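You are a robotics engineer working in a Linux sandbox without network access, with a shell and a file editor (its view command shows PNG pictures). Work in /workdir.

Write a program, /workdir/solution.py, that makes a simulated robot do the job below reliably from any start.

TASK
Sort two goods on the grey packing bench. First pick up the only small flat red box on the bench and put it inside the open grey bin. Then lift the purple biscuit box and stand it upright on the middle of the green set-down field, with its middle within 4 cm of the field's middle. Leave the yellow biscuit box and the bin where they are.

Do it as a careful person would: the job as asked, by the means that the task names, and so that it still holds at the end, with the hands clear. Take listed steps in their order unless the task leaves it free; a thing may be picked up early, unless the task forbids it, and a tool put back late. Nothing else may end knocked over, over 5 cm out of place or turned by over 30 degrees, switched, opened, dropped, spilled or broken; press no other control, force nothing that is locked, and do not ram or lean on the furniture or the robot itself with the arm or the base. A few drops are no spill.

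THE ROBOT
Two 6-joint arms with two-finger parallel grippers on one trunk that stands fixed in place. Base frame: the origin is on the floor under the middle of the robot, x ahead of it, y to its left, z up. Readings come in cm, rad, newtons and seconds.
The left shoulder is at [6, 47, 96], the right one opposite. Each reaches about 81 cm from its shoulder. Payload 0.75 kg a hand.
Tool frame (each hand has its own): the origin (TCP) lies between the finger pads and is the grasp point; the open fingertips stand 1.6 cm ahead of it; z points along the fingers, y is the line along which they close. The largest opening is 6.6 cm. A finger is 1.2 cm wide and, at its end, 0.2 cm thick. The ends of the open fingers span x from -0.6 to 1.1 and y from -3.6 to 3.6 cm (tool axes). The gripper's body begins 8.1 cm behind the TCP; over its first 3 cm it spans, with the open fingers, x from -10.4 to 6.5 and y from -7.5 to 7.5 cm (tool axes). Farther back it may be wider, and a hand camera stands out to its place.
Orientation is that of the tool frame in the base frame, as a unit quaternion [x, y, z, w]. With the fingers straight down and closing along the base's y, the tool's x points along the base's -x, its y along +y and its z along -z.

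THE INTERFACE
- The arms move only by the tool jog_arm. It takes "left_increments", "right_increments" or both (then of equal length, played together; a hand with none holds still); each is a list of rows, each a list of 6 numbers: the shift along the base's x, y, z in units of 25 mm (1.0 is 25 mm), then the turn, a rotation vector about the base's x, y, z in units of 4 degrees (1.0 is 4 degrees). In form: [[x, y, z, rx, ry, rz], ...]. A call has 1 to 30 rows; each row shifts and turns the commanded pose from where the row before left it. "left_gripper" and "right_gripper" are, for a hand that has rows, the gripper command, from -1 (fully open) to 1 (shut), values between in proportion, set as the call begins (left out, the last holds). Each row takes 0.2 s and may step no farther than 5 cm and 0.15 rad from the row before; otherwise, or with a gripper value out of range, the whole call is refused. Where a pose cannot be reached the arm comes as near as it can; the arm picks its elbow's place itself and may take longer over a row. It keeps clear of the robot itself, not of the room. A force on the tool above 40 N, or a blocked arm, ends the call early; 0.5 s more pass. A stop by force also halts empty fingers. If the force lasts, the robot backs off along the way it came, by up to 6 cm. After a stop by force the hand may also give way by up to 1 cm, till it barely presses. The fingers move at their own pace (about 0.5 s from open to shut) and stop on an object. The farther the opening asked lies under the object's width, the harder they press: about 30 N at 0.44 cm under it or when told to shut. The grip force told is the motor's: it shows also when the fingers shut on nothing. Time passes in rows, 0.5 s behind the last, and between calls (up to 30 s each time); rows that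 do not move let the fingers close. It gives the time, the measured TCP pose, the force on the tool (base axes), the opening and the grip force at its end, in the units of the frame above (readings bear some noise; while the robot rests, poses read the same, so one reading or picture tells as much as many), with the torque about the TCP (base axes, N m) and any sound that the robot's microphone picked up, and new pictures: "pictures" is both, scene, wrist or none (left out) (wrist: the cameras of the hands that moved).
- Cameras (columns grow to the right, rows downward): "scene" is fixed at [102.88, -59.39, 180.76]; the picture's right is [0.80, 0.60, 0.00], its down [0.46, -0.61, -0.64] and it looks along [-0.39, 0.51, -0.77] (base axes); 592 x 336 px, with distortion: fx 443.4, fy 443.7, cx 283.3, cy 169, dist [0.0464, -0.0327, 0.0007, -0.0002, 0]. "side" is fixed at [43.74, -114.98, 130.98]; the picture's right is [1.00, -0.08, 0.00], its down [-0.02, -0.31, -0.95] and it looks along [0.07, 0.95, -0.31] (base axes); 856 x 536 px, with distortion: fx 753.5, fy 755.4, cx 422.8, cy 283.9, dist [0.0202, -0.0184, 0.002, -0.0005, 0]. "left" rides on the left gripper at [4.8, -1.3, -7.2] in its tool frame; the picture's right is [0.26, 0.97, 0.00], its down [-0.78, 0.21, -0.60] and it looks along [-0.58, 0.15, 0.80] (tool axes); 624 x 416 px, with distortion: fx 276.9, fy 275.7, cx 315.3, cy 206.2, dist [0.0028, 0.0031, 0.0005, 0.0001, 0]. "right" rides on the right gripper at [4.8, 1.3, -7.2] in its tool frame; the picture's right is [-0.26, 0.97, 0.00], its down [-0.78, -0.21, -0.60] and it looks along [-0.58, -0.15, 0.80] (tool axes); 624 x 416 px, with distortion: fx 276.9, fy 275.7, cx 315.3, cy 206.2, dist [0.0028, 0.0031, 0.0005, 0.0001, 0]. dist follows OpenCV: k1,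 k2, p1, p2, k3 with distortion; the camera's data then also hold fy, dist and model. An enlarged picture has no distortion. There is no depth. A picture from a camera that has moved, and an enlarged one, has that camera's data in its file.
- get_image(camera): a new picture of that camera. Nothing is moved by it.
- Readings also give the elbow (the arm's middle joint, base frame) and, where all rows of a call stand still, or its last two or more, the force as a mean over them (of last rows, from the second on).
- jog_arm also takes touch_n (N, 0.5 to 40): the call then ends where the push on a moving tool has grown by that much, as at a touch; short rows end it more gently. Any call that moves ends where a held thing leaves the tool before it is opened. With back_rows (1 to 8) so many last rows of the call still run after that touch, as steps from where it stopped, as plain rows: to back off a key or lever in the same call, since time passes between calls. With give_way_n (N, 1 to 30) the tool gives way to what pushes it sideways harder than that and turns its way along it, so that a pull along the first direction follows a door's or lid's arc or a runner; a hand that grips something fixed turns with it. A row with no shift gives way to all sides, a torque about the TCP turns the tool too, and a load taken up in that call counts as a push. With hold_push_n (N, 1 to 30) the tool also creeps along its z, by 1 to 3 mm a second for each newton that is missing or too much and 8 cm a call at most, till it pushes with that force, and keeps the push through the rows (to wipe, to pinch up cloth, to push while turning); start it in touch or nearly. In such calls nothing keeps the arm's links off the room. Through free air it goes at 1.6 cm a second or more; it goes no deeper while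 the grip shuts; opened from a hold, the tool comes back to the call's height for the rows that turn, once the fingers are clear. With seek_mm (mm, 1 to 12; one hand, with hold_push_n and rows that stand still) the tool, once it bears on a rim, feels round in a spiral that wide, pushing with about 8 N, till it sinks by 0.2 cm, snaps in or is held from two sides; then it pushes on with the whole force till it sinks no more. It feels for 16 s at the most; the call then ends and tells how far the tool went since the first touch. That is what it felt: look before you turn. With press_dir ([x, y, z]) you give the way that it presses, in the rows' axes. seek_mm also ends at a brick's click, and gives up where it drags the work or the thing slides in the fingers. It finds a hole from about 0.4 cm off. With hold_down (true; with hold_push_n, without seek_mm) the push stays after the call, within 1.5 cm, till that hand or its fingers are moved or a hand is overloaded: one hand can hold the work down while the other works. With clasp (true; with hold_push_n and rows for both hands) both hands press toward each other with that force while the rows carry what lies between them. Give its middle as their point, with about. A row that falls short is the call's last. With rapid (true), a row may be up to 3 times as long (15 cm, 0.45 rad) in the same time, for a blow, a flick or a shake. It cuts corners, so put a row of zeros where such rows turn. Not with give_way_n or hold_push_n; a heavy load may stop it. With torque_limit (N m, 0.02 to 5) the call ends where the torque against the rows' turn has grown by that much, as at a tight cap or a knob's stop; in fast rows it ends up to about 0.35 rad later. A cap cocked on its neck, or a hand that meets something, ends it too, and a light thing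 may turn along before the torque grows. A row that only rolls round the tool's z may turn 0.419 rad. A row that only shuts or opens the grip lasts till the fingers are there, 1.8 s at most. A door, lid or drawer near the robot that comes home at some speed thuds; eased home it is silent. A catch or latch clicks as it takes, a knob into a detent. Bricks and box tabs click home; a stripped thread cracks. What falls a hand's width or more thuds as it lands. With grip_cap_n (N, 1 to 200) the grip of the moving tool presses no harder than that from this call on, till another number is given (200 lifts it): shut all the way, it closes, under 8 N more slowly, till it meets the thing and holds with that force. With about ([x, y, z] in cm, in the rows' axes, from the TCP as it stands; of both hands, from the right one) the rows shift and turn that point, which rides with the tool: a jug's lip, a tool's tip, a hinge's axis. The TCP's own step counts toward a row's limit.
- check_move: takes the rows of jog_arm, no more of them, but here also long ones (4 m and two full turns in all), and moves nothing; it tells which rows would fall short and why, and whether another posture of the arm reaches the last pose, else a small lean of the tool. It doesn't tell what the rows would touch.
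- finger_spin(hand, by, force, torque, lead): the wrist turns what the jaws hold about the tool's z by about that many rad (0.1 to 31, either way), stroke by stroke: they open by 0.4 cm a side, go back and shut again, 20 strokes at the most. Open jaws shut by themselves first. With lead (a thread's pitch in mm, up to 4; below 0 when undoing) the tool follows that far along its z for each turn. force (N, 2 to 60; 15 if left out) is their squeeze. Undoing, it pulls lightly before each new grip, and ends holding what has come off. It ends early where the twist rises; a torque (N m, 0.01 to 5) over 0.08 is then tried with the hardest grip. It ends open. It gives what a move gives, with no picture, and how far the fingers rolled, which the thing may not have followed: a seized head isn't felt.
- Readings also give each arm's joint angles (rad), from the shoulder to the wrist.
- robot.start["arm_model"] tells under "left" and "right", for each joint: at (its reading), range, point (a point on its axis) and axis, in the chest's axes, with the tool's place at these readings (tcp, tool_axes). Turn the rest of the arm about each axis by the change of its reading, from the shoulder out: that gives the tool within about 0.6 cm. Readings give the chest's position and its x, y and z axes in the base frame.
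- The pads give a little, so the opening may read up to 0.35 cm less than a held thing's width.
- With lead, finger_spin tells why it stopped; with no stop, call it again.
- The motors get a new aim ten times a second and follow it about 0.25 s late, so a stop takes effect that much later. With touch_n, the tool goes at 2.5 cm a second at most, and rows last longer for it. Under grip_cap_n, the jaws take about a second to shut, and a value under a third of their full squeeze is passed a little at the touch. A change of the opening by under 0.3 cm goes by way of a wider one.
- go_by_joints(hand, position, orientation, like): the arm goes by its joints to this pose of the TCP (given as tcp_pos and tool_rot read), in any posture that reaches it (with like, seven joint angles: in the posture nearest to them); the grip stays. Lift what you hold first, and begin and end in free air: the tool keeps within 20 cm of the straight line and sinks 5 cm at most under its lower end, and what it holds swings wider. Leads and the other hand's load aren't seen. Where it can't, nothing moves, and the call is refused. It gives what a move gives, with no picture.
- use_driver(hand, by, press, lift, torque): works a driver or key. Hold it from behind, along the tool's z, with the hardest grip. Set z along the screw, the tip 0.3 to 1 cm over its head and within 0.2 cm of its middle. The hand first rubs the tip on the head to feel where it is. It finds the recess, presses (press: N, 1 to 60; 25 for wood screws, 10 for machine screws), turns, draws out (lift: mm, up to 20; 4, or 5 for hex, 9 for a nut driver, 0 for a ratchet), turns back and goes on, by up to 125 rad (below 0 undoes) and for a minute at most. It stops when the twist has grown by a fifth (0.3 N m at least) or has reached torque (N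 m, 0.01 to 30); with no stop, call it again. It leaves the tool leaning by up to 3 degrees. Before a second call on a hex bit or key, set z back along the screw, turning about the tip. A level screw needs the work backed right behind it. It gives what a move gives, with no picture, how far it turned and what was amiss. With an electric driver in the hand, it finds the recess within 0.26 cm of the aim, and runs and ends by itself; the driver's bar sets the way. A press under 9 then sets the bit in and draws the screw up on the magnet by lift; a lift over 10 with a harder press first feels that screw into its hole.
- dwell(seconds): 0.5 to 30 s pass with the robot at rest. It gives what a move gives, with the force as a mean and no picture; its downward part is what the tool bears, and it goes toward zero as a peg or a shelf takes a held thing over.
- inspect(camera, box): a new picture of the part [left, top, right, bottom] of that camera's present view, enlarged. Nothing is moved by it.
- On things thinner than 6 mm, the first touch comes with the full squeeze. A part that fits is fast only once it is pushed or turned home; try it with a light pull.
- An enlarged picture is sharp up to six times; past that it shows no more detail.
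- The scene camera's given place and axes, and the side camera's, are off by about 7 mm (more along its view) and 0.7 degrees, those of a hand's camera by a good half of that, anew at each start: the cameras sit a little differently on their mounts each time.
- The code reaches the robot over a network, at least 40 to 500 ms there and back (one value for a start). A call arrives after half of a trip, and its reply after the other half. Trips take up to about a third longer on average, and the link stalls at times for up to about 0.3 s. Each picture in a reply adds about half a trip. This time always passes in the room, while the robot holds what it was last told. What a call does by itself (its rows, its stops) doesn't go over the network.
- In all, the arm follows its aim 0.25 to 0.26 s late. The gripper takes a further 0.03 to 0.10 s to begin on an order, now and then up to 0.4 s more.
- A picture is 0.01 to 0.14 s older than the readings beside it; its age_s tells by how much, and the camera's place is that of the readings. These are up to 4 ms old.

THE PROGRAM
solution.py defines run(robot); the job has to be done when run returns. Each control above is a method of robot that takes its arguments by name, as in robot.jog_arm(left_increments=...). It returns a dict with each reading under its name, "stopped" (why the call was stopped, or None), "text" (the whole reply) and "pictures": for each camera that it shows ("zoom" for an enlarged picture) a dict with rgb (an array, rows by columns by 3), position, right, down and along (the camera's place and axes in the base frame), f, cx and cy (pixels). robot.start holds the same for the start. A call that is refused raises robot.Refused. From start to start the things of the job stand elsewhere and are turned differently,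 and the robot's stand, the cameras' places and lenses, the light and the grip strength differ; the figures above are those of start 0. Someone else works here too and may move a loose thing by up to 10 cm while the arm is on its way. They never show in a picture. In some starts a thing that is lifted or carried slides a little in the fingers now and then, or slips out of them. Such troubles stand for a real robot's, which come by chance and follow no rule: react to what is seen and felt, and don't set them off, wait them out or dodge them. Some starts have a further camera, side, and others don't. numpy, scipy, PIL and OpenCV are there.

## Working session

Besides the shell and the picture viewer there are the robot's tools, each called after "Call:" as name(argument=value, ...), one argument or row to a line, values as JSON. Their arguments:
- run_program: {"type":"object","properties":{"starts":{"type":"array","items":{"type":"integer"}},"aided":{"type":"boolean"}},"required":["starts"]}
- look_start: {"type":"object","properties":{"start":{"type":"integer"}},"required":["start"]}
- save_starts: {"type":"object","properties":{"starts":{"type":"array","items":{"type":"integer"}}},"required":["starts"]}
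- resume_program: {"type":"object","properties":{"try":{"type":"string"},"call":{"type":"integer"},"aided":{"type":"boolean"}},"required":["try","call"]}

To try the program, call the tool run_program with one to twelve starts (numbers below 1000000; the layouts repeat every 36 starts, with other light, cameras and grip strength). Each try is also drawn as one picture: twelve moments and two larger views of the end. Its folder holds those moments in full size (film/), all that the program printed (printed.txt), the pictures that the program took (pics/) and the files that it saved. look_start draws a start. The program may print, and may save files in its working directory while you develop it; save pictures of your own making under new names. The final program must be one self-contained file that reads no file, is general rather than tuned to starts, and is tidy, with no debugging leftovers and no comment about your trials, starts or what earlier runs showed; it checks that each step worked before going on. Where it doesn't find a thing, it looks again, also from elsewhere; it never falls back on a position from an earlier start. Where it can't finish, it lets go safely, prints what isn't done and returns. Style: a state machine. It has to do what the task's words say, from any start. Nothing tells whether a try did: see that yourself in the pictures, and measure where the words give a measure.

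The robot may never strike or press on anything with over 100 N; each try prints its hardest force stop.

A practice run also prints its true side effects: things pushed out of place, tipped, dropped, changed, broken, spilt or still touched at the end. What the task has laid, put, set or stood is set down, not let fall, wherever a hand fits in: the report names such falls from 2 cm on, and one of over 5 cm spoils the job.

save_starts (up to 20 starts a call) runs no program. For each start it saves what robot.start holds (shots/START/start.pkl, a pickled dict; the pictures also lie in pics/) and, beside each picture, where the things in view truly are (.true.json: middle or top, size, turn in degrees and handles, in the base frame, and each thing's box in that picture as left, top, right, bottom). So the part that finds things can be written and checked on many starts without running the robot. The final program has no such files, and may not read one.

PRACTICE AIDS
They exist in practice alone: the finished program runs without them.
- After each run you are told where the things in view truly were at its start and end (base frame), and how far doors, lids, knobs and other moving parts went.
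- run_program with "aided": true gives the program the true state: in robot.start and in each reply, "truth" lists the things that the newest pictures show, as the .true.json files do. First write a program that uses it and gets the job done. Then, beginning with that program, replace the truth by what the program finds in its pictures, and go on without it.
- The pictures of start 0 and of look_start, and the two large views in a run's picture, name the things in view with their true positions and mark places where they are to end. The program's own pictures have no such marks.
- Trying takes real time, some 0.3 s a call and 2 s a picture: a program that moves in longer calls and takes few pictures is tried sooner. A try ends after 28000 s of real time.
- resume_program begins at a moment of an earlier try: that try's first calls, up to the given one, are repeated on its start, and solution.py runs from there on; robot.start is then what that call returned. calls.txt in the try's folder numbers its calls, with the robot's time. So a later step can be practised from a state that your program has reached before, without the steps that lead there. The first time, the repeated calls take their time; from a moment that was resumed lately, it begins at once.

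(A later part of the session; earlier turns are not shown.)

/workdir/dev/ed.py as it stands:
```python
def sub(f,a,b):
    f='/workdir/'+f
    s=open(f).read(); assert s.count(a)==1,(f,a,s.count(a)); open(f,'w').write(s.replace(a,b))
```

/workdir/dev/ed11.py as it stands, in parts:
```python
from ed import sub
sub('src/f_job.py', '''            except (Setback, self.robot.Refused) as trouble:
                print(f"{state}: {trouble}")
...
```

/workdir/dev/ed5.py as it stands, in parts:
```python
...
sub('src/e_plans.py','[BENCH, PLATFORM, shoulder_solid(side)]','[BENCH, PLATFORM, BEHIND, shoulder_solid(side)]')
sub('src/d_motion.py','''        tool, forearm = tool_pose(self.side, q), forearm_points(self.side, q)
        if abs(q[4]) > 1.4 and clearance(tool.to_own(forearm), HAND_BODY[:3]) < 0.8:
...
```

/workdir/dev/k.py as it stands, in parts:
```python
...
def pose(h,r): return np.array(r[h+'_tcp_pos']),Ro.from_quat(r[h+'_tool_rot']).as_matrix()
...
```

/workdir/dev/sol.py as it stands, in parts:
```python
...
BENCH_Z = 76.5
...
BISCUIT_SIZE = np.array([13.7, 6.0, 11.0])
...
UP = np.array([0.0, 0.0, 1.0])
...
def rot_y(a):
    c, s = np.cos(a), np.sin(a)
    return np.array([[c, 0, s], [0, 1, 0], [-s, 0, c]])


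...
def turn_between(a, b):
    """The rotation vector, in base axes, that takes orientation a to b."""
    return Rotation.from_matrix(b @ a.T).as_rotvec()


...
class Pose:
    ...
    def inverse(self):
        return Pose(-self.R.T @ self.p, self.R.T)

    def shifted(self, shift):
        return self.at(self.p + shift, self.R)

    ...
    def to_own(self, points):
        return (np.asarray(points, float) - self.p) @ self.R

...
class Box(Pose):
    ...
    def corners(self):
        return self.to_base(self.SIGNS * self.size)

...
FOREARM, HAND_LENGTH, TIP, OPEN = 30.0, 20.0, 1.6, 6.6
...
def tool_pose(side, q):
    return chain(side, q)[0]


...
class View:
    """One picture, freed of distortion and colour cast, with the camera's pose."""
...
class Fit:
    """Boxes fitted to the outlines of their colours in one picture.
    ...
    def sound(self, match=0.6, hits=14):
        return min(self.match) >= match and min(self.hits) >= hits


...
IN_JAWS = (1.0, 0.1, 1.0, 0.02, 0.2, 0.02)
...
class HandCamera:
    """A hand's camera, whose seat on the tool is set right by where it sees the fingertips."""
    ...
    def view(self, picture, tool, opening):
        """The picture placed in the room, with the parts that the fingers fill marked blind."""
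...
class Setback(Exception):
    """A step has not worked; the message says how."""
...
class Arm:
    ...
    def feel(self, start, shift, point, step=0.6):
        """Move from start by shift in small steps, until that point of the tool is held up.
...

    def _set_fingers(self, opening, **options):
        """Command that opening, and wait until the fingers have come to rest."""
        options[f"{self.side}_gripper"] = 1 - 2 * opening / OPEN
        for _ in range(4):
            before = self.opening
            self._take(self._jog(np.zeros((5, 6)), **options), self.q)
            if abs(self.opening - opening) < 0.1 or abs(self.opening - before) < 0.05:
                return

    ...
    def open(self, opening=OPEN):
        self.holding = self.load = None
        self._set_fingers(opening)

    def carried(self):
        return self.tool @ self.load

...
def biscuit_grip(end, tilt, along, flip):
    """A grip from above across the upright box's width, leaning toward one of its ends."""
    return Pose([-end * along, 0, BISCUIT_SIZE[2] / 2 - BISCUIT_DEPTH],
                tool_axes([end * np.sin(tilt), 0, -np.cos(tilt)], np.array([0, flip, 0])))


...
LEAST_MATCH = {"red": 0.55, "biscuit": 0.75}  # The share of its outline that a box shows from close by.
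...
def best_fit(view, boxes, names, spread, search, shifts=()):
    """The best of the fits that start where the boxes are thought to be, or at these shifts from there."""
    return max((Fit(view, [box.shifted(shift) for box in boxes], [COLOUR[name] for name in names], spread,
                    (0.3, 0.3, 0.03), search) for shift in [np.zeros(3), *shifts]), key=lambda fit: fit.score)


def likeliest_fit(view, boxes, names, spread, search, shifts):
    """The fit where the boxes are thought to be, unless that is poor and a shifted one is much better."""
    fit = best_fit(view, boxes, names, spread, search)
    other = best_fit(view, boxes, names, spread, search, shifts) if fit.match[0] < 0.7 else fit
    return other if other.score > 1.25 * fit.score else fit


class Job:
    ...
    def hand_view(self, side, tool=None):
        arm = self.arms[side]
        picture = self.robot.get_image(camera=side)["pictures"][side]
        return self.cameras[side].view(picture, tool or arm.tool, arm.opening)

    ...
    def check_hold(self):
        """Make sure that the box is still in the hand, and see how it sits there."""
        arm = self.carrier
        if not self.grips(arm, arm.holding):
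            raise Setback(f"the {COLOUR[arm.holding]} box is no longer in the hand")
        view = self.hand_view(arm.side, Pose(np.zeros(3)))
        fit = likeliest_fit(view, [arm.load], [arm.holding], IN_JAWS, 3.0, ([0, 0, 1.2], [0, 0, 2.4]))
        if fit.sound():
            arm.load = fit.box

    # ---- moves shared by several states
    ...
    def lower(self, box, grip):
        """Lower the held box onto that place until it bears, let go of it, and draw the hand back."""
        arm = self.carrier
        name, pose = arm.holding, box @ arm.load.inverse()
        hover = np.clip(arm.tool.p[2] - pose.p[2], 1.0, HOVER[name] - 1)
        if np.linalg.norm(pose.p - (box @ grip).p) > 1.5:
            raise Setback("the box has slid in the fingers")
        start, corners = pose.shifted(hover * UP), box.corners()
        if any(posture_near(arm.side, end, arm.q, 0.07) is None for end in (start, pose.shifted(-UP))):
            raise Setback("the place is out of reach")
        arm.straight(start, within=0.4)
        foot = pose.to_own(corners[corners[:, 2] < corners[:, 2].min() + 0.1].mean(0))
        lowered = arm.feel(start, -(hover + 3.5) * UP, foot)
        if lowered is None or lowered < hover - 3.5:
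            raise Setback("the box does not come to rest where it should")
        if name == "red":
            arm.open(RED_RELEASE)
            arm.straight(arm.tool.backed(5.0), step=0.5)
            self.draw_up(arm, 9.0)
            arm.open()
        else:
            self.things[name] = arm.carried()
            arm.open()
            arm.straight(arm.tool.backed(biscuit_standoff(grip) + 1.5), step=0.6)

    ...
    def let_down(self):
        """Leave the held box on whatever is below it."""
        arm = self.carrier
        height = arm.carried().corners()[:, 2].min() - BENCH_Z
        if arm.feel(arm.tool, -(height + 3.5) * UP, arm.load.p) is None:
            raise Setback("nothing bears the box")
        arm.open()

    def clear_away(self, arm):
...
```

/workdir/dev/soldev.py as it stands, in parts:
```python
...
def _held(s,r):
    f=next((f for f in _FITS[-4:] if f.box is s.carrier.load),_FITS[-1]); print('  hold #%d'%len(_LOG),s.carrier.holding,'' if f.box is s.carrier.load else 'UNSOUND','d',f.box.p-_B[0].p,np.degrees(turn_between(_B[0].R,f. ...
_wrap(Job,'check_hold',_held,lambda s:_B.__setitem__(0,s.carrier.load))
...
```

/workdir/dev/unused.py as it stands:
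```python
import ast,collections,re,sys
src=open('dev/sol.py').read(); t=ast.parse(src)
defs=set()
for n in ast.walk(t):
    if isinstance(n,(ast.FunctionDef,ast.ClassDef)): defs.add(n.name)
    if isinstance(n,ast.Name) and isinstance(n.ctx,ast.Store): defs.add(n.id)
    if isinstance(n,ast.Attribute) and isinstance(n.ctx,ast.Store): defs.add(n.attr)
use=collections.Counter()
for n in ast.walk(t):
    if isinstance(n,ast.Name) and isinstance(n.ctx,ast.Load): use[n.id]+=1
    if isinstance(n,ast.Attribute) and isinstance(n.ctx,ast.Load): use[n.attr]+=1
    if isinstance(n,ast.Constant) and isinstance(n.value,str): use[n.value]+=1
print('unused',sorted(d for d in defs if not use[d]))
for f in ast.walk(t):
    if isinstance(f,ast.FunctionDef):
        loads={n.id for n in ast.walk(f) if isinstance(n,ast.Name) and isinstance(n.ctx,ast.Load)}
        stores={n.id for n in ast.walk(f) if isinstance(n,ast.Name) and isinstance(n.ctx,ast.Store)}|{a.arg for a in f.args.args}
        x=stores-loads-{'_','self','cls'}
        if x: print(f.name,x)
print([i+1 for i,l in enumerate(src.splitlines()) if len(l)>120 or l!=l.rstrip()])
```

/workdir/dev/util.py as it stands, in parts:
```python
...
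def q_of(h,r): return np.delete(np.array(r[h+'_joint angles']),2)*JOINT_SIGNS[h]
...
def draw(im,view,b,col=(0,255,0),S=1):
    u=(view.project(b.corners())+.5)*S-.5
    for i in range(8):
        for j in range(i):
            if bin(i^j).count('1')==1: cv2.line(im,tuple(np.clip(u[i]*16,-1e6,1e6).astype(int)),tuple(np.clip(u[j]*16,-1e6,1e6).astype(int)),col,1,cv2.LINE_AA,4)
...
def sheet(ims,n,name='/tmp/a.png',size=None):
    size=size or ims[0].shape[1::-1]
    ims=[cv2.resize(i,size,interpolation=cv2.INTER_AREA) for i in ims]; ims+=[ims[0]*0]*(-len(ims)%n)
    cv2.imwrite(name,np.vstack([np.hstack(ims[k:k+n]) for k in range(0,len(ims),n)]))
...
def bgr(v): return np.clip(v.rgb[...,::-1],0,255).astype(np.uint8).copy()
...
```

```bash
cd /workdir/dev && cat > h9.py <<'EOF'
from util import *
np.set_printoptions(precision=2,suppress=True,linewidth=180)
d='/workdir/runs/026_start1008/pics/'
def P(n):
    j=dict(json.load(open(d+n+'_right.json'))); j['rgb']=cv2.imread(d+n+'_right.png')[...,::-1]; return j
s=pickle.load(open('/workdir/shots/0/start.pkl','rb'))
given=tool_pose('right',q_of('right',s)).inverse()@View(s['pictures']['right'],np.ones(3,np.float32)).pose
def tool(p): return View(p,np.ones(3,np.float32)).pose@given.inverse()
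cam=HandCamera(P('000'),tool(P('000')))
for n in ('007','012','016','089','094','100','109','114','120','125'): cam.view(P(n),tool(P(n)),6.6)
print('mount',cam.mount.p-cam.given.p)
for n in ('125','141','143','158','161','174'): t=tool(P(n)); print(n,t.p,t.R[:,2],'down',-t.R[2])
t=tool(P('125')); tilt=np.radians([0,15,30,42,54]); tilt=tilt[np.abs(np.cos(tilt)+t.R[2,2]).argmin()]; print(np.degrees(tilt))
if __name__=='__main__':
  ims=[]
  load=biscuit_grip(1,tilt,4,np.sign(t.R[:,1]@np.cross(UP,t.R[:,2]))).inverse()@Box(np.zeros(3),np.eye(3),BISCUIT_SIZE)
  for n in ('141','143','158','161'):
    t=tool(P(n)); v=cam.view(P(n),Pose(np.zeros(3)),5.86); down=-t.R[2]*[1,0,1]
    f=likeliest_fit(v,[load],['biscuit'],IN_JAWS,3.0,([0,0,1.2],[0,0,2.4]))
    im=bgr(v); draw(im,v,load,(255,0,0)); draw(im,v,f.box)
    def tell(f):
        b=t@f.box; inside=f.box.size/2-np.abs(f.box.to_own([0,0,TIP]))
        return 'd %s turn %.0f match %.2f %d bite %s low %.1f tilt %.0f'%(f.box.p-load.p,np.degrees(turn_between(load.R,f.box.R)[1]),f.match[0],f.hits[0],inside[[0,2]],b.corners()[:,2].min()-BENCH_Z,np.degrees(np.arccos(b.R[2,2])))
    print(n,tell(f))
    for k in (1.5,3): 
      for a in (0,-0.2,0.2):
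        g=Fit(v,[(Pose(k*down,rot_y(a))@load)],['purple'],IN_JAWS,search=3.0); print('    ',k,a,tell(g))
    ims.append(im)
    if f.sound(): load=f.box
  sheet(ims,2,size=(500,333))
EOF
python h9.py
```

```text
mount [ 0.13 -0.07 -0.05]
125 [43.33  1.89 89.16] [ 0.8  -0.01 -0.6 ] down [-0.8   0.05  0.6 ]
141 [50.67  1.52 89.86] [ 0.8  -0.02 -0.61] down [-0.79  0.05  0.61]
143 [ 61.25 -14.46  90.13] [ 0.85 -0.02 -0.53] down [-0.85 -0.    0.53]
158 [ 60.33 -13.67  87.86] [ 0.86 -0.02 -0.51] down [-0.86  0.03  0.51]
161 [ 59.99 -13.25  90.54] [ 0.86 -0.01 -0.51] down [-0.86 -0.    0.51]
174 [ 60.29 -13.35  87.78] [ 0.86 -0.01 -0.51] down [-0.86  0.01  0.51]
54.0
141 d [-2.93 -0.05  0.78] turn -5 match 0.84 71 bite [4.82 1.29] low 1.6 tilt 7
     1.5 0 d [-2.94 -0.04  0.81] turn -5 match 0.81 68 bite [4.82 1.26] low 1.6 tilt 7
     1.5 -0.2 d [-2.95 -0.04  0.82] turn -5 match 0.83 70 bite [4.81 1.24] low 1.6 tilt 7
     1.5 0.2 d [-0.3   0.    0.69] turn 12 match 0.44 15 bite [4.28 2.7 ] low 3.3 tilt 11
     3 0 d [-3.35 -0.01  1.14] turn -5 match 0.84 77 bite [4.78 0.72] low 1.1 tilt 7
     3 -0.2 d [-3.46 -0.    1.19] turn -5 match 0.84 79 bite [4.78 0.6 ] low 0.9 tilt 7
     3 0.2 d [-2.5  -0.01  2.15] turn 13 match 0.49 25 bite [5.04 0.11] low 0.6 tilt 12
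143 d [-0.04 -0.01  0.08] turn 0 match 0.83 69 bite [4.8 1.2] low 2.8 tilt 1
     1.5 0 d [-0.54  0.04  0.45] turn 1 match 0.84 78 bite [4.77 0.57] low 2.2 tilt 1
     1.5 -0.2 d [-1.21  0.04 -0.37] turn 3 match 0.33 22 bite [6.01 0.39] low 2.0 tilt 1
     1.5 0.2 d [-0.37  0.04  0.93] turn 7 match 0.87 47 bite [4.85 0.2 ] low 1.5 tilt 6
     3 0 d [-0.56  0.05  0.5 ] turn 1 match 0.83 77 bite [4.76 0.51] low 2.2 tilt 0
     3 -0.2 d [-2.47 -0.    0.81] turn -7 match 0.48 58 bite [ 4.6  -1.04] low -0.4 tilt 8
     3 0.2 d [-0.43  0.04  1.14] turn 9 match 0.77 44 bite [ 4.88 -0.03] low 1.2 tilt 7
158 d [-0.2  -0.   -0.02] turn -2 match 0.86 75 bite [4.78 1.1 ] low 0.4 tilt 2
     1.5 0 d [-0.32  0.01  0.23] turn 0 match 0.90 80 bite [4.77 0.8 ] low 0.3 tilt 1
     1.5 -0.2 d [-0.69  0.05  0.29] turn -2 match 0.80 78 bite [4.77 0.51] low -0.2 tilt 2
     1.5 0.2 d [-0.59  0.04  0.92] turn 6 match 0.76 47 bite [ 4.89 -0.02] low -1.0 tilt 6
     3 0 d [-0.68  0.05  0.45] turn -0 match 0.83 81 bite [4.75 0.39] low -0.1 tilt 2
     3 -0.2 d [-2.58 -0.    0.69] turn -8 match 0.47 57 bite [ 4.6  -1.13] low -2.7 tilt 8
     3 0.2 d [-0.71  0.03  1.31] turn 9 match 0.60 41 bite [ 4.99 -0.46] low -1.7 tilt 10
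161 d [-0.04  0.    0.03] turn 0 match 0.83 73 bite [4.8  1.04] low 3.0 tilt 2
     1.5 0 d [-0.14  0.02  0.25] turn 2 match 0.88 79 bite [4.78 0.79] low 3.0 tilt 1
     1.5 -0.2 d [-0.77  0.04  0.07] turn 2 match 0.34 23 bite [5.3  0.32] low 2.5 tilt 1
     1.5 0.2 d [-0.39  0.04  0.9 ] turn 7 match 0.82 50 bite [4.87 0.02] low 1.8 tilt 6
     3 0 d [-0.52  0.04  0.44] turn 1 match 0.80 78 bite [4.76 0.38] low 2.5 tilt 0
     3 -0.2 d [-3.27 -0.01  0.58] turn -11 match 0.38 48 bite [ 4.45 -1.71] low -1.3 tilt 13
     3 0.2 d [-0.5   0.02  1.26] turn 10 match 0.60 41 bite [ 4.94 -0.38] low 1.2 tilt 9
```

View /tmp/a.png

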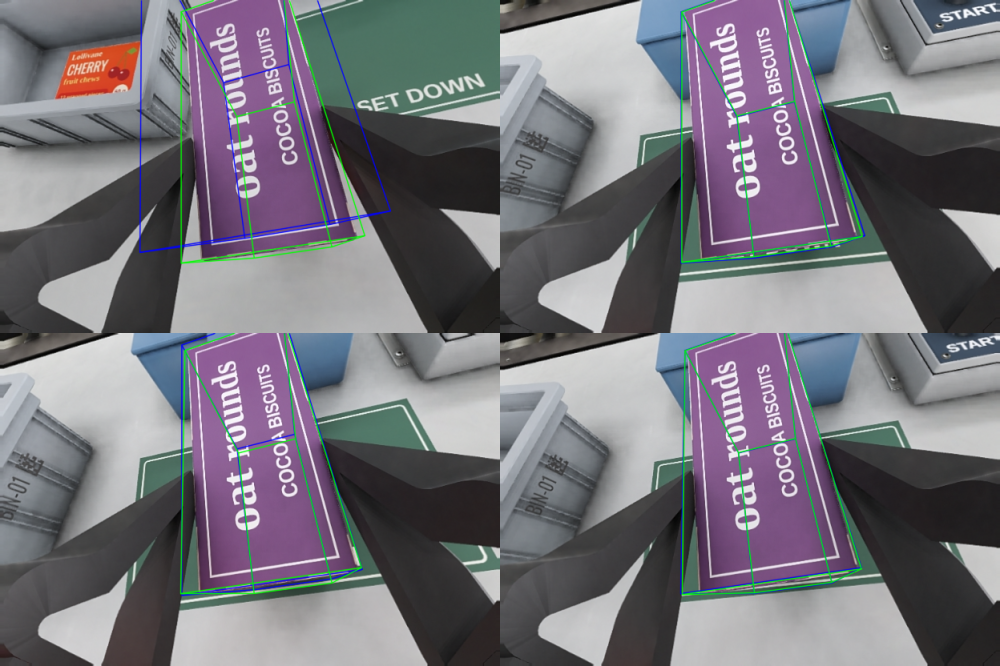

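```bash
cd /workdir/dev && cat > h10.py <<'EOF'
from h9 import *
t=tool(P('141')); v=cam.view(P('141'),Pose(np.zeros(3)),5.86); down=-t.R[2]*[1,0,1]
def tell(f,load):
    inside=f.box.size/2-np.abs(f.box.to_own([0,0,TIP]))
    return 'd %s turn %.0f match %.2f %d bite %.1f'%(f.box.p-load.p,np.degrees(turn_between(load.R,f.box.R)[1]),f.match[0],f.hits[0],inside[[0,2]].min())
for along in (0,2,4):
  for dx in (0,0.5,-0.5):
    load=biscuit_grip(1,tilt,along+dx,np.sign(t.R[:,1]@np.cross(UP,t.R[:,2]))).inverse()@Box(np.zeros(3),np.eye(3),BISCUIT_SIZE)
    print(along,dx,'old',tell(likeliest_fit(v,[load],['biscuit'],IN_JAWS,3.0,([0,0,1.2],[0,0,2.4])),load),'| new',tell(likeliest_fit(v,[load],['biscuit'],IN_JAWS,3.0,(1.5*down,3*down)),load))
EOF
python h10.py | tail -9; cd ..; grep -h "hold .*biscuit" runs/02[1-5]*/trace.txt | wc -l;  grep "hold .*UNSOUND" runs/02[4-5]*/trace.txt | cut -c6-170
```

```text
0 0 old d [-0.51 -0.05  3.87] turn -7 match 0.80 68 bite 1.5 | new d [-2.18 -0.01  1.97] turn -8 match 0.37 16 bite 0.9
0 0.5 old d [-0.85 -0.03  3.56] turn -6 match 0.77 66 bite 1.3 | new d [-2.61  0.    2.29] turn -3 match 0.28 18 bite 0.5
0 -0.5 old d [-0.52  0.    1.22] turn -4 match 0.21 6 bite 2.7 | new d [-2.34  0.    2.51] turn -4 match 0.39 16 bite 0.5
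2 0 old d [-1.75 -0.04  2.41] turn -6 match 0.81 68 bite 1.3 | new d [-2.23 -0.01  2.72] turn -5 match 0.85 79 bite 0.7
2 0.5 old d [-1.24  0.01  0.22] turn -17 match 0.69 61 bite 3.1 | new d [-1.24  0.01  0.22] turn -17 match 0.69 61 bite 3.1
2 -0.5 old d [-1.46 -0.04  2.81] turn -5 match 0.81 69 bite 1.3 | new d [-2.8   0.    2.09] turn -3 match 0.29 20 bite 0.5
4 0 old d [-2.93 -0.05  0.78] turn -5 match 0.84 71 bite 1.3 | new d [-3.35 -0.01  1.14] turn -5 match 0.84 77 bite 0.7
4 0.5 old d [-0.69  0.   -1.14] turn -5 match 0.72 48 bite 4.2 | new d [-0.69  0.   -1.14] turn -5 match 0.72 48 bite 4.2
4 -0.5 old d [-2.59 -0.05  1.1 ] turn -6 match 0.85 72 bite 1.4 | new d [-2.62 -0.03  1.15] turn -6 match 0.77 66 bite 1.3
152
024_start232/trace.txt:  hold #89 biscuit UNSOUND d [ 0.02 -0.03 -0.05] [-0.31 -0.53 -0.05] [1.] [13] o 5.82 down [-0.22  0.01  0.98]
024_start232/trace.txt:  hold #91 biscuit UNSOUND d [ 0.02 -0.04 -0.02] [-0.41 -0.15  0.1 ] [1.] [13] o 5.82 down [-0.26  0.    0.97]
024_start234/trace.txt:  hold #102 biscuit UNSOUND d [-0.14 -0.02 -0.  ] [-0.19  0.26 -0.09] [1.] [12] o 5.86 down [-0.49 -0.04  0.87]
024_start234/trace.txt:  hold #104 biscuit UNSOUND d [-0.09 -0.02 -0.  ] [-0.18 -0.54 -0.07] [1.] [12] o 5.86 down [-0.49 -0.    0.87]
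024_start243/trace.txt:  hold #93 biscuit UNSOUND d [-0.51 -0.03  2.4 ] [-0.09  7.68  0.05] [0.43] [19] o 6.04 down [-0.52 -0.06  0.85]
024_start243/trace.txt:  hold #139 biscuit UNSOUND d [-0.15 -0.04  0.26] [-0.31 -0.32 -0.22] [1.] [9] o 5.84 down [-0.53 -0.04  0.85]
024_start243/trace.txt:  hold #141 biscuit UNSOUND d [-0.15 -0.03  0.26] [-0.29 -0.05 -0.19] [0.89] [8] o 5.84 down [-0.51  0.01  0.86]
025_start254/trace.txt:  hold #116 biscuit UNSOUND d [ 0.2  -0.03 -0.33] [-0.32 -0.91  0.01] [1.] [9] o 5.86 down [-0.48 -0.02  0.88]
025_start254/trace.txt:  hold #118 biscuit UNSOUND d [ 0.21 -0.03 -0.34] [-0.28 -0.95 -0.03] [1.] [9] o 5.86 down [-0.5   0.    0.86]
025_start257/trace.txt:  hold #103 biscuit UNSOUND d [-0.11  0.01  0.18] [ 0.   -0.44  0.09] [1.] [11] o 5.86 down [-0.52  0.01  0.85]
025_start257/trace.txt:  hold #105 biscuit UNSOUND d [-0.11  0.01  0.19] [-0.   -0.21  0.1 ] [1.] [11] o 5.86 down [-0.49 -0.    0.87]
025_start261/trace.txt:  hold #181 biscuit UNSOUND d [ 0.05 -0.02 -0.09] [-0.19 -1.01 -0.14] [1.] [10] o 5.83 down [-0.46 -0.01  0.89]
025_start261/trace.txt:  hold #183 biscuit UNSOUND d [-0.22 -0.02  0.37] [-0.11  0.25 -0.14] [1.] [9] o 5.83 down [-0.49  0.    0.87]
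025_start262/trace.txt:  hold #138 biscuit UNSOUND d [ 0.04 -0.05 -0.08] [-0.32 -1.21 -0.32] [1.] [11] o 5.83 down [-0.48 -0.06  0.88]
025_start280/trace.txt:  hold #115 biscuit UNSOUND d [-0.08 -0.02  0.13] [-0.09  1.47 -0.19] [1.] [11] o 5.83 down [-0.53  0.01  0.85]
025_start280/trace.txt:  hold #117 biscuit UNSOUND d [-0.09 -0.02  0.16] [-0.12  1.89 -0.15] [1.] [11] o 5.83 down [-0.5   0.    0.87]
025_start285/trace.txt:  hold #88 biscuit UNSOUND d [-0.05 -0.02  0.08] [-0.13  0.28 -0.21] [1.] [9] o 5.84 down [-0.49  0.01  0.87]
025_start285/trace.txt:  hold #90 biscuit UNSOUND d [-0.06 -0.02  0.1 ] [-0.1   0.5  -0.18] [0.9] [9] o 5.84 down [-0.5   0.    0.86]
```

```bash
cd /workdir/dev && cat > ed12.py <<'EOF'
from ed import sub
sub('src/d_motion.py', '''    def _set_fingers(self, opening, **options):
''', '''    def sink(self, start, point, expected, beyond=3.5):
        """Feel downward for a support. Friction too can hold the tool up, so an early stop is tried again."""
        gone = 0.0
        for attempt in range(6):
            further = self.feel(start.shifted(-gone * UP), -(expected + beyond - gone) * UP, point)
            if further is None:
                raise Setback("nothing bears the box")
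            gone += further
            if gone > expected - 1.0 or (attempt and further < 0.2):
                break
        return gone

    def _set_fingers(self, opening, **options):
''')
sub('src/f_job.py', '''        lowered = arm.feel(start, -(hover + 3.5) * UP, foot)
        if lowered is None or lowered < hover - 3.5:
            raise Setback("the box does not come to rest where it should")
        if name == "red":
''', '''        lowered = arm.sink(start, foot, hover)
        if name == "red":
            if lowered < hover - 3.5:
                raise Setback("the red box has met something above its place")
''')
sub('src/f_job.py', '''        height = arm.carried().corners()[:, 2].min() - BENCH_Z
        if arm.feel(arm.tool, -(height + 3.5) * UP, arm.load.p) is None:
            raise Setback("nothing bears the box")
        arm.open()
''', '''        arm.sink(arm.tool, arm.load.p, arm.carried().corners()[:, 2].min() - BENCH_Z)
        arm.open()
''')
sub('src/f_job.py', '''    other = best_fit(view, boxes, names, spread, search, shifts) if fit.match[0] < 0.7 else fit
''', '''    if fit.match[0] >= LEAST_MATCH[names[0]] + 0.15:
        return fit
    other = best_fit(view, boxes, names, spread, search, shifts)
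''')
sub('src/f_job.py', '''        view = self.hand_view(arm.side, Pose(np.zeros(3)))
        fit = likeliest_fit(view, [arm.load], [arm.holding], IN_JAWS, 3.0, ([0, 0, 1.2], [0, 0, 2.4]))
''', '''        view = self.hand_view(arm.side, Pose(np.zeros(3)))
        outward, downward = np.array([0, 0, 1.2]), -1.2 * arm.tool.R[2] * [1, 0, 1]
        slides = [a * outward + b * downward for a, b in ((1, 0), (2, 0), (1, 1), (0, 2), (1, 2), (0, 3))]
        fit = likeliest_fit(view, [arm.load], [arm.holding], IN_JAWS, 3.0, slides)
''')
EOF
python ed12.py; cd ..; sh dev/build.sh; python dev/unused.py; cd dev; cat > h10.py <<'EOF'
from h9 import *
t=tool(P('141')); v=cam.view(P('141'),Pose(np.zeros(3)),5.86)
outward, downward = np.array([0, 0, 1.2]), -1.2 * t.R[2] * [1, 0, 1]
slides = [a * outward + b * downward for a, b in ((1, 0), (2, 0), (1, 1), (0, 2), (1, 2), (0, 3))]
out=[]
for along in np.arange(0,5.1,0.5):
    load=biscuit_grip(1,tilt,along,np.sign(t.R[:,1]@np.cross(UP,t.R[:,2]))).inverse()@Box(np.zeros(3),np.eye(3),BISCUIT_SIZE)
    f=likeliest_fit(v,[load],['biscuit'],IN_JAWS,3.0,slides)
    out.append('%.1f: m%.2f bite %.1f'%(along,f.match[0],(f.box.size/2-np.abs(f.box.to_own([0,0,TIP])))[[0,2]].min()))
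print(out)
EOF
python h10.py | tail -1; cd ..; sed -i 's/_FITS\[-4:\]/_FITS[-8:]/' dev/z_dev.py; sh dev/build.sh; cp dev/soldev.py solution.py; cp dev/sol.py dev/sol029.py
```

```text
unused ['_', '__matmul__']
_learn_mount {'evidence'}
[]
['0.0: m0.80 bite 1.5', '0.5: m0.77 bite 1.3', '1.0: m0.84 bite 0.7', '1.5: m0.81 bite 1.3', '2.0: m0.85 bite 1.2', '2.5: m0.84 bite 1.1', '3.0: m0.84 bite 0.7', '3.5: m0.84 bite 0.7', '4.0: m0.86 bite 0.7', '4.5: m0.85 bite 0.6', '5.0: m0.84 bite 0.6']
```

Call:
run_program(
  starts=[1008,1023,1044,1046,1053,1054,1058,1066,1069,1070,1071,1075],
)

```text
start 1008: the program ran to its end; ended at 208 s after 111 calls; force stops 0; side effects: red box was dropped, not set down; small red box was let fall 11 cm into its place; picture: runs/029_start1008/film.png
truly, at the start (base frame, cm): small red box middle [52.2, -5.9, 88.5], turned 88.0 degrees; grey order bin middle [70.7, 23.5, 81.2], turned 169.0 degrees; biscuit box middle [52.2, -5.9, 82.0], turned -2.0 degrees; green set-down field top [64.5, -13.0, 76.5], turned -90.0 degrees
truly, at the end (base frame, cm): small red box middle [74.7, 32.2, 82.7], turned -118.0 degrees; grey order bin middle [70.8, 23.5, 81.2], turned 169.0 degrees; biscuit box middle [64.9, -14.0, 82.0], turned 2.0 degrees; green set-down field top [64.5, -13.0, 76.5], turned -90.0 degrees
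truly, parts that move: start button slides from 0 (shut) to 5 (open) mm: -0 at the start, -0 to -0 on the way, -0 at the end; shipping box lid turns from 0 (shut) to 112 (open) degrees: -0 at the start, -0 to -0 on the way, -0 at the end; stop button slides from 0 (shut) to 5 (open) mm: -0 at the start, -0 to -0 on the way, -0 at the end; jog button slides from 0 (shut) to 5 (open) mm: -0 at the start, -0 to -0 on the way, -0 at the end; main switch turns from 0 (shut) to 90 (open) degrees: 90 at the start, 90 to 90 on the way, 90 at the end; reset button slides from 0 (shut) to 5 (open) mm: -0 at the start, -0 to -0 on the way, -0 at the end; lane selector turns from -60 (shut) to 60 (open) degrees: -60 at the start, -60 to -60 on the way, -60 at the end
lay_red: the box has slid in the fingers
lay_red: the left arm was stopped: stopped in row 4 (left hand): the held thing left the tool; the commanded pose is now the measured one
The red box is in the bin and the purple box stands on the field.
su pir chl ror par ror lar re ror lar re su grb chl stb su t=207

start 1023: the program ran to its end; ended at 256 s after 133 calls; force stops 0; side effects: none; picture: runs/029_start1023/film.png
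truly, at the start (base frame, cm): small red box middle [41.7, -8.0, 88.5], turned -176.0 degrees; grey order bin middle [44.3, 33.6, 81.2], turned -131.0 degrees; biscuit box middle [41.7, -8.0, 82.0], turned 94.0 degrees; green set-down field top [59.5, -18.0, 76.5], turned -90.0 degrees
truly, at the end (base frame, cm): small red box middle [44.9, 33.0, 78.0], turned 132.0 degrees; grey order bin middle [44.3, 33.6, 81.2], turned -131.0 degrees; biscuit box middle [60.0, -18.3, 82.0], turned 75.0 degrees; green set-down field top [59.5, -18.0, 76.5], turned -90.0 degrees; biscuit box middle [57.0, 61.9, 82.0], turned -84.0 degrees
truly, parts that move: shipping box lid turns from 0 (shut) to 112 (open) degrees: -0 at the start, -0 to -0 on the way, -0 at the end; check scale tare button slides from 0 (shut) to 2 (open) mm: -0 at the start, -0 to -0 on the way, -0 at the end; start button slides from 0 (shut) to 5 (open) mm: -0 at the start, -0 to -0 on the way, -0 at the end; stop button slides from 0 (shut) to 5 (open) mm: -0 at the start, -0 to -0 on the way, -0 at the end; main switch turns from 0 (shut) to 90 (open) degrees: 90 at the start, 90 to 90 on the way, 90 at the end; jog button slides from 0 (shut) to 5 (open) mm: -0 at the start, -0 to -0 on the way, -0 at the end
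stand_biscuit: the right arm was stopped: stopped in row 1 (right hand): the held thing left the tool; the commanded pose is now the measured one
The red box is in the bin and the purple box stands on the field.
su pir chl ror lar su grb chl stb re su grb chl stb su t=253

start 1044: the program ran to its end; ended at 383 s after 260 calls; force stops 0; side effects: none; picture: runs/029_start1044/film.png
truly, at the start (base frame, cm): small red box middle [52.2, -5.9, 88.5], turned 88.0 degrees; grey order bin middle [70.7, 23.5, 81.2], turned 169.0 degrees; biscuit box middle [52.2, -5.9, 82.0], turned -2.0 degrees; green set-down field top [64.5, -13.0, 76.5], turned -90.0 degrees
truly, at the end (base frame, cm): small red box middle [70.6, 22.5, 78.0], turned -101.0 degrees; grey order bin middle [70.7, 23.5, 81.2], turned 169.0 degrees; biscuit box middle [64.5, -12.4, 82.0], turned 1.0 degrees; green set-down field top [64.5, -13.0, 76.5], turned -90.0 degrees
truly, parts that move: start button slides from 0 (shut) to 5 (open) mm: -0 at the start, -0 to -0 on the way, -0 at the end; shipping box lid turns from 0 (shut) to 112 (open) degrees: -0 at the start, -0 to -0 on the way, -0 at the end; stop button slides from 0 (shut) to 5 (open) mm: -0 at the start, -0 to -0 on the way, -0 at the end; jog button slides from 0 (shut) to 5 (open) mm: -0 at the start, -0 to -0 on the way, -0 at the end; main switch turns from 0 (shut) to 90 (open) degrees: 90 at the start, 90 to 90 on the way, 90 at the end; reset button slides from 0 (shut) to 5 (open) mm: -0 at the start, -0 to -0 on the way, -0 at the end; lane selector turns from -60 (shut) to 60 (open) degrees: -60 at the start, -60 to -60 on the way, -60 at the end
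The purple box has slid in the fingers and is put back.
grip_biscuit: the right arm was stopped: stopped in row 8 (right hand): the held thing left the tool; the commanded pose is now the measured one
grip_biscuit: the right arm was stopped: stopped in row 8 (right hand): the held thing left the tool; the commanded pose is now the measured one
The red box is in the bin and the purple box stands on the field.
su pir chl ror par ror lar su grb chl su grb re su grb re su grb chl stb su t=382

start 1046: the program ran to its end; ended at 331 s after 166 calls; force stops 0; side effects: none; picture: runs/029_start1046/film.png
truly, at the start (base frame, cm): small red box middle [34.0, -23.2, 88.5], turned 163.0 degrees; grey order bin middle [65.3, 8.1, 81.2], turned 88.0 degrees; biscuit box middle [34.0, -23.2, 82.0], turned 73.0 degrees; green set-down field top [64.5, -18.0, 76.5], turned -90.0 degrees
truly, at the end (base frame, cm): small red box middle [62.6, 8.9, 78.0], turned -174.0 degrees; grey order bin middle [65.3, 8.1, 81.2], turned 88.0 degrees; biscuit box middle [62.9, -19.2, 82.0], turned 176.0 degrees; green set-down field top [64.5, -18.0, 76.5], turned -90.0 degrees
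truly, parts that move: start button slides from 0 (shut) to 5 (open) mm: -0 at the start, -0 to -0 on the way, -0 at the end; stop button slides from 0 (shut) to 5 (open) mm: -0 at the start, -0 to -0 on the way, -0 at the end; jog button slides from 0 (shut) to 5 (open) mm: -0 at the start, -0 to -0 on the way, -0 at the end; reset button slides from 0 (shut) to 5 (open) mm: -0 at the start, -0 to -0 on the way, -0 at the end; shipping box lid turns from 0 (shut) to 112 (open) degrees: -0 at the start, -0 to -0 on the way, -0 at the end; main switch turns from 0 (shut) to 90 (open) degrees: 90 at the start, 90 to 90 on the way, 90 at the end; lane selector turns from -60 (shut) to 60 (open) degrees: -60 at the start, -60 to -60 on the way, -60 at the end
The purple box has slid in the fingers and is put back.
The red box is in the bin and the purple box stands on the field.
su pir chl ror par ror lar su grb chl su grb chl stb su t=329

start 1053: the program ran to its end; ended at 378 s after 200 calls; force stops 0; side effects: none; picture: runs/029_start1053/film.png
truly, at the start (base frame, cm): small red box middle [52.3, -1.3, 88.5], turned 59.0 degrees; grey order bin middle [51.6, 25.1, 81.2], turned 120.0 degrees; biscuit box middle [52.3, -1.3, 82.0], turned -31.0 degrees; green set-down field top [59.5, -18.0, 76.5], turned -90.0 degrees
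truly, at the end (base frame, cm): small red box middle [52.8, 23.9, 78.0], turned -154.0 degrees; grey order bin middle [51.6, 25.1, 81.2], turned 120.0 degrees; biscuit box middle [58.5, -19.1, 82.0], turned -105.0 degrees; green set-down field top [59.5, -18.0, 76.5], turned -90.0 degrees; biscuit box middle [57.0, 57.6, 82.0], turned -84.0 degrees
truly, parts that move: jog button slides from 0 (shut) to 5 (open) mm: -0 at the start, -0 to -0 on the way, -0 at the end; reset button slides from 0 (shut) to 5 (open) mm: -0 at the start, -0 to -0 on the way, -0 at the end; emergency stop knob slides from 0 (shut) to 13 (open) mm: 0 at the start, 0 to 0 on the way, 0 at the end; stop button slides from 0 (shut) to 5 (open) mm: -0 at the start, -0 to -0 on the way, -0 at the end; front clamp lever turns from -25 (shut) to 25 (open) degrees: -25 at the start, -25 to -25 on the way, -25 at the end; start button slides from 0 (shut) to 5 (open) mm: -0 at the start, -0 to -0 on the way, -0 at the end; back clamp lever turns from -25 (shut) to 25 (open) degrees: -25 at the start, -25 to -25 on the way, -25 at the end; direction selector turns from -45 (shut) to 45 (open) degrees: 45 at the start, 45 to 45 on the way, 45 at the end
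grip_biscuit: the purple box is no longer where the left hand saw it
The red box is in the bin and the purple box stands on the field.
su pir chl ror par ror lar su grb re su grb chl stb su grb chl stb su t=376

start 1054: the program ran to its end; ended at 230 s after 118 calls; force stops 0; side effects: none; picture: runs/029_start1054/film.png
truly, at the start (base frame, cm): small red box middle [38.0, -22.4, 88.5], turned -47.0 degrees; grey order bin middle [61.7, 2.4, 81.2], turned 17.0 degrees; biscuit box middle [38.0, -22.4, 82.0], turned -137.0 degrees; green set-down field top [64.5, -23.0, 76.5], turned -90.0 degrees
truly, at the end (base frame, cm): small red box middle [60.3, 5.7, 78.0], turned -65.0 degrees; grey order bin middle [61.7, 2.4, 81.2], turned 17.0 degrees; biscuit box middle [64.5, -22.4, 82.0], turned -1.0 degrees; green set-down field top [64.5, -23.0, 76.5], turned -90.0 degrees
truly, parts that move: start button slides from 0 (shut) to 5 (open) mm: -0 at the start, -0 to -0 on the way, -0 at the end; stop button slides from 0 (shut) to 5 (open) mm: -0 at the start, -0 to -0 on the way, -0 at the end; shipping box lid turns from 0 (shut) to 112 (open) degrees: -0 at the start, -0 to -0 on the way, -0 at the end; jog button slides from 0 (shut) to 5 (open) mm: -0 at the start, -0 to -0 on the way, -0 at the end; main switch turns from 0 (shut) to 90 (open) degrees: 90 at the start, 90 to 90 on the way, 90 at the end; lane selector turns from -60 (shut) to 60 (open) degrees: -60 at the start, -60 to -60 on the way, -60 at the end; reset button slides from 0 (shut) to 5 (open) mm: -0 at the start, -0 to -0 on the way, -0 at the end
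The red box is in the bin and the purple box stands on the field.
su pir chl ror par ror lar su grb chl stb su t=229

start 1058: the program ran to its end; ended at 184 s after 125 calls; force stops 0; side effects: none; picture: runs/029_start1058/film.png
truly, at the start (base frame, cm): small red box middle [45.9, -7.6, 88.5], turned 133.0 degrees; grey order bin middle [57.3, 29.4, 81.2], turned 137.0 degrees; biscuit box middle [45.9, -7.6, 82.0], turned 43.0 degrees; green set-down field top [64.5, -23.0, 76.5], turned -90.0 degrees
truly, at the end (base frame, cm): small red box middle [55.8, 26.2, 78.0], turned -128.0 degrees; grey order bin middle [57.3, 29.4, 81.2], turned 137.0 degrees; biscuit box middle [64.9, -23.2, 82.0], turned -3.0 degrees; green set-down field top [64.5, -23.0, 76.5], turned -90.0 degrees
truly, parts that move: check scale tare button slides from 0 (shut) to 2 (open) mm: -0 at the start, -0 to -0 on the way, -0 at the end; shipping box lid turns from 0 (shut) to 112 (open) degrees: -0 at the start, -0 to -0 on the way, -0 at the end; start button slides from 0 (shut) to 5 (open) mm: -0 at the start, -0 to -0 on the way, -0 at the end; stop button slides from 0 (shut) to 5 (open) mm: -0 at the start, -0 to -0 on the way, -0 at the end; main switch turns from 0 (shut) to 90 (open) degrees: 90 at the start, 90 to 90 on the way, 90 at the end; jog button slides from 0 (shut) to 5 (open) mm: -0 at the start, -0 to -0 on the way, -0 at the end
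grip_biscuit: the right hand does not see the purple box where it should be
The red box is in the bin and the purple box stands on the field.
su pir chl ror lar su grb re su grb chl stb su t=183

start 1066: the program ran to its end; ended at 206 s after 131 calls; force stops 0; side effects: none; picture: runs/029_start1066/film.png
truly, at the start (base frame, cm): small red box middle [48.4, -13.8, 88.5], turned 42.0 degrees; grey order bin middle [57.3, 21.0, 81.2], turned 144.0 degrees; biscuit box middle [48.4, -13.8, 82.0], turned -48.0 degrees; green set-down field top [64.5, -13.0, 76.5], turned -90.0 degrees
truly, at the end (base frame, cm): small red box middle [54.3, 17.1, 78.0], turned -127.0 degrees; grey order bin middle [57.3, 21.0, 81.2], turned 144.0 degrees; biscuit box middle [64.2, -13.1, 82.0], turned 2.0 degrees; green set-down field top [64.5, -13.0, 76.5], turned -90.0 degrees; biscuit box middle [56.1, 54.0, 82.0], turned -84.0 degrees
truly, parts that move: front clamp lever turns from -25 (shut) to 25 (open) degrees: -25 at the start, -25 to -25 on the way, -25 at the end; emergency stop knob slides from 0 (shut) to 13 (open) mm: 0 at the start, 0 to 0 on the way, 0 at the end; reset button slides from 0 (shut) to 5 (open) mm: -0 at the start, -0 to -0 on the way, -0 at the end; jog button slides from 0 (shut) to 5 (open) mm: -0 at the start, -0 to -0 on the way, -0 at the end; stop button slides from 0 (shut) to 5 (open) mm: -0 at the start, -0 to -0 on the way, -0 at the end; start button slides from 0 (shut) to 5 (open) mm: -0 at the start, -0 to -0 on the way, -0 at the end; lane selector turns from -60 (shut) to 60 (open) degrees: -60 at the start, -60 to -60 on the way, -60 at the end; direction selector turns from -45 (shut)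 to 45 (open) degrees: 45 at the start, 45 to 45 on the way, 45 at the end
The red box is in the bin and the purple box stands on the field.
su pir chl ror par ror lar su grb chl stb su t=205

start 1069: the program ran to its end; ended at 320 s after 210 calls; force stops 0; side effects: none; picture: runs/029_start1069/film.png
truly, at the start (base frame, cm): small red box middle [54.8, -5.0, 88.5], turned 90.0 degrees; grey order bin middle [56.4, 15.9, 81.2], turned -105.0 degrees; biscuit box middle [54.8, -5.0, 82.0], turned 0.0 degrees; green set-down field top [64.5, -18.0, 76.5], turned -90.0 degrees
truly, at the end (base frame, cm): small red box middle [56.1, 17.1, 78.0], turned 162.0 degrees; grey order bin middle [56.4, 15.9, 81.2], turned -105.0 degrees; biscuit box middle [65.2, -18.0, 82.0], turned -4.0 degrees; green set-down field top [64.5, -18.0, 76.5], turned -90.0 degrees
truly, parts that move: start button slides from 0 (shut) to 5 (open) mm: -0 at the start, -0 to -0 on the way, -0 at the end; stop button slides from 0 (shut) to 5 (open) mm: -0 at the start, -0 to -0 on the way, -0 at the end; shipping box lid turns from 0 (shut) to 112 (open) degrees: -0 at the start, -0 to -0 on the way, -0 at the end; jog button slides from 0 (shut) to 5 (open) mm: -0 at the start, -0 to -0 on the way, -0 at the end; main switch turns from 0 (shut) to 90 (open) degrees: 90 at the start, 90 to 90 on the way, 90 at the end; reset button slides from 0 (shut) to 5 (open) mm: -0 at the start, -0 to -0 on the way, -0 at the end; lane selector turns from -60 (shut) to 60 (open) degrees: -60 at the start, -60 to -60 on the way, -60 at the end; direction selector turns from -45 (shut) to 45 (open) degrees: 45 at the start, 45 to 45 on the way, 45 at the end
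grip_biscuit: the right arm was stopped: stopped in row 8 (right hand): the held thing left the tool; the commanded pose is now the measured one
stand_biscuit: the right arm was stopped: stopped in row 9 (right hand): the held thing left the tool; the commanded pose is now the measured one
The red box is in the bin and the purple box stands on the field.
su pir chl ror par ror lar su grb re su grb chl stb re su grb chl stb su t=319

start 1070: the program ran to its end; ended at 151 s after 109 calls; force stops 0; side effects: none; picture: runs/029_start1070/film.png
truly, at the start (base frame, cm): small red box middle [43.4, -12.1, 88.5], turned -51.0 degrees; grey order bin middle [49.2, 18.2, 81.2], turned 59.0 degrees; biscuit box middle [43.4, -12.1, 82.0], turned -142.0 degrees; green set-down field top [64.5, -18.0, 76.5], turned -90.0 degrees
truly, at the end (base frame, cm): small red box middle [48.9, 17.9, 78.0], turned -33.0 degrees; grey order bin middle [49.2, 18.2, 81.2], turned 58.0 degrees; biscuit box middle [64.8, -19.1, 82.0], turned 179.0 degrees; green set-down field top [64.5, -18.0, 76.5], turned -90.0 degrees
truly, parts that move: shipping box lid turns from 0 (shut) to 112 (open) degrees: -0 at the start, -0 to -0 on the way, -0 at the end; start button slides from 0 (shut) to 5 (open) mm: -0 at the start, -0 to -0 on the way, -0 at the end; stop button slides from 0 (shut) to 5 (open) mm: -0 at the start, -0 to -0 on the way, -0 at the end; main switch turns from 0 (shut) to 90 (open) degrees: 90 at the start, 90 to 90 on the way, 90 at the end; jog button slides from 0 (shut) to 5 (open) mm: -0 at the start, -0 to -0 on the way, -0 at the end; lane selector turns from -60 (shut) to 60 (open) degrees: -60 at the start, -60 to -60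 on the way, -60 at the end; reset button slides from 0 (shut) to 5 (open) mm: -0 at the start, -0 to -0 on the way, -0 at the end
The red box is in the bin and the purple box stands on the field.
su pir chl ror lar su grb chl stb su t=150

start 1071: the program ran to its end; ended at 201 s after 133 calls; force stops 0; side effects: none; picture: runs/029_start1071/film.png
truly, at the start (base frame, cm): small red box middle [51.9, -17.0, 88.5], turned 102.0 degrees; grey order bin middle [62.3, 22.4, 81.2], turned -6.0 degrees; biscuit box middle [51.9, -17.0, 82.0], turned 12.0 degrees; green set-down field top [59.5, -13.0, 76.5], turned -90.0 degrees
truly, at the end (base frame, cm): small red box middle [61.8, 26.9, 78.0], turned 86.0 degrees; grey order bin middle [62.3, 22.4, 81.2], turned -6.0 degrees; biscuit box middle [59.5, -13.1, 82.0], turned -1.0 degrees; green set-down field top [59.5, -13.0, 76.5], turned -90.0 degrees; biscuit box middle [57.0, 49.4, 82.0], turned -84.0 degrees
truly, parts that move: stop button slides from 0 (shut) to 5 (open) mm: -0 at the start, -0 to -0 on the way, -0 at the end; start button slides from 0 (shut) to 5 (open) mm: -0 at the start, -0 to -0 on the way, -0 at the end; jog button slides from 0 (shut) to 5 (open) mm: -0 at the start, -0 to -0 on the way, -0 at the end; reset button slides from 0 (shut) to 5 (open) mm: -0 at the start, -0 to -0 on the way, -0 at the end; main switch turns from 0 (shut) to 90 (open) degrees: 90 at the start, 90 to 90 on the way, 90 at the end; lane selector turns from -60 (shut) to 60 (open) degrees: -60 at the start, -60 to -60 on the way, -60 at the end; emergency stop knob slides from 0 (shut) to 13 (open) mm: 0 at the start, 0 to 0 on the way, 0 at the end; direction selector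 turns from -45 (shut) to 45 (open) degrees: 45 at the start, 45 to 45 on the way, 45 at the end
The red box is in the bin and the purple box stands on the field.
su pir chl ror par ror lar su grb chl stb su t=201

start 1075: the program ran to its end; ended at 468 s after 280 calls; force stops 0; side effects: none; picture: runs/029_start1075/film.png
truly, at the start (base frame, cm): small red box middle [53.1, 0.1, 88.5], turned 68.0 degrees; grey order bin middle [41.6, 28.2, 81.2], turned -48.0 degrees; biscuit box middle [53.1, 0.1, 82.0], turned -22.0 degrees; green set-down field top [59.5, -18.0, 76.5], turned -90.0 degrees
truly, at the end (base frame, cm): small red box middle [42.3, 27.8, 78.0], turned -139.0 degrees; grey order bin middle [41.6, 28.2, 81.2], turned -48.0 degrees; biscuit box middle [59.5, -18.0, 82.0], turned -4.0 degrees; green set-down field top [59.5, -18.0, 76.5], turned -90.0 degrees; biscuit box middle [57.0, 62.2, 82.0], turned -84.0 degrees
truly, parts that move: shipping box lid turns from 0 (shut) to 112 (open) degrees: -0 at the start, -0 to -0 on the way, -0 at the end; start button slides from 0 (shut) to 5 (open) mm: -0 at the start, -0 to -0 on the way, -0 at the end; stop button slides from 0 (shut) to 5 (open) mm: -0 at the start, -0 to -0 on the way, -0 at the end; main switch turns from 0 (shut) to 90 (open) degrees: 90 at the start, 90 to 90 on the way, 90 at the end; jog button slides from 0 (shut) to 5 (open) mm: -0 at the start, -0 to -0 on the way, -0 at the end; lane selector turns from -60 (shut) to 60 (open) degrees: -60 at the start, -60 to -60 on the way, -60 at the end; reset button slides from 0 (shut) to 5 (open) mm: -0 at the start, -0 to -0 on the way, -0 at the end
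grip_biscuit: the right arm was stopped: stopped in row 8 (right hand): the held thing left the tool; the commanded pose is now the measured one
recover: the right arm cannot reach
grip_biscuit: the purple box is no longer where the right hand saw it
The red box is in the bin and the purple box stands on the field.
su pir chl ror par ror lar su grb chl stb su grb re re su grb re su grb chl stb su grb chl stb su t=467
```

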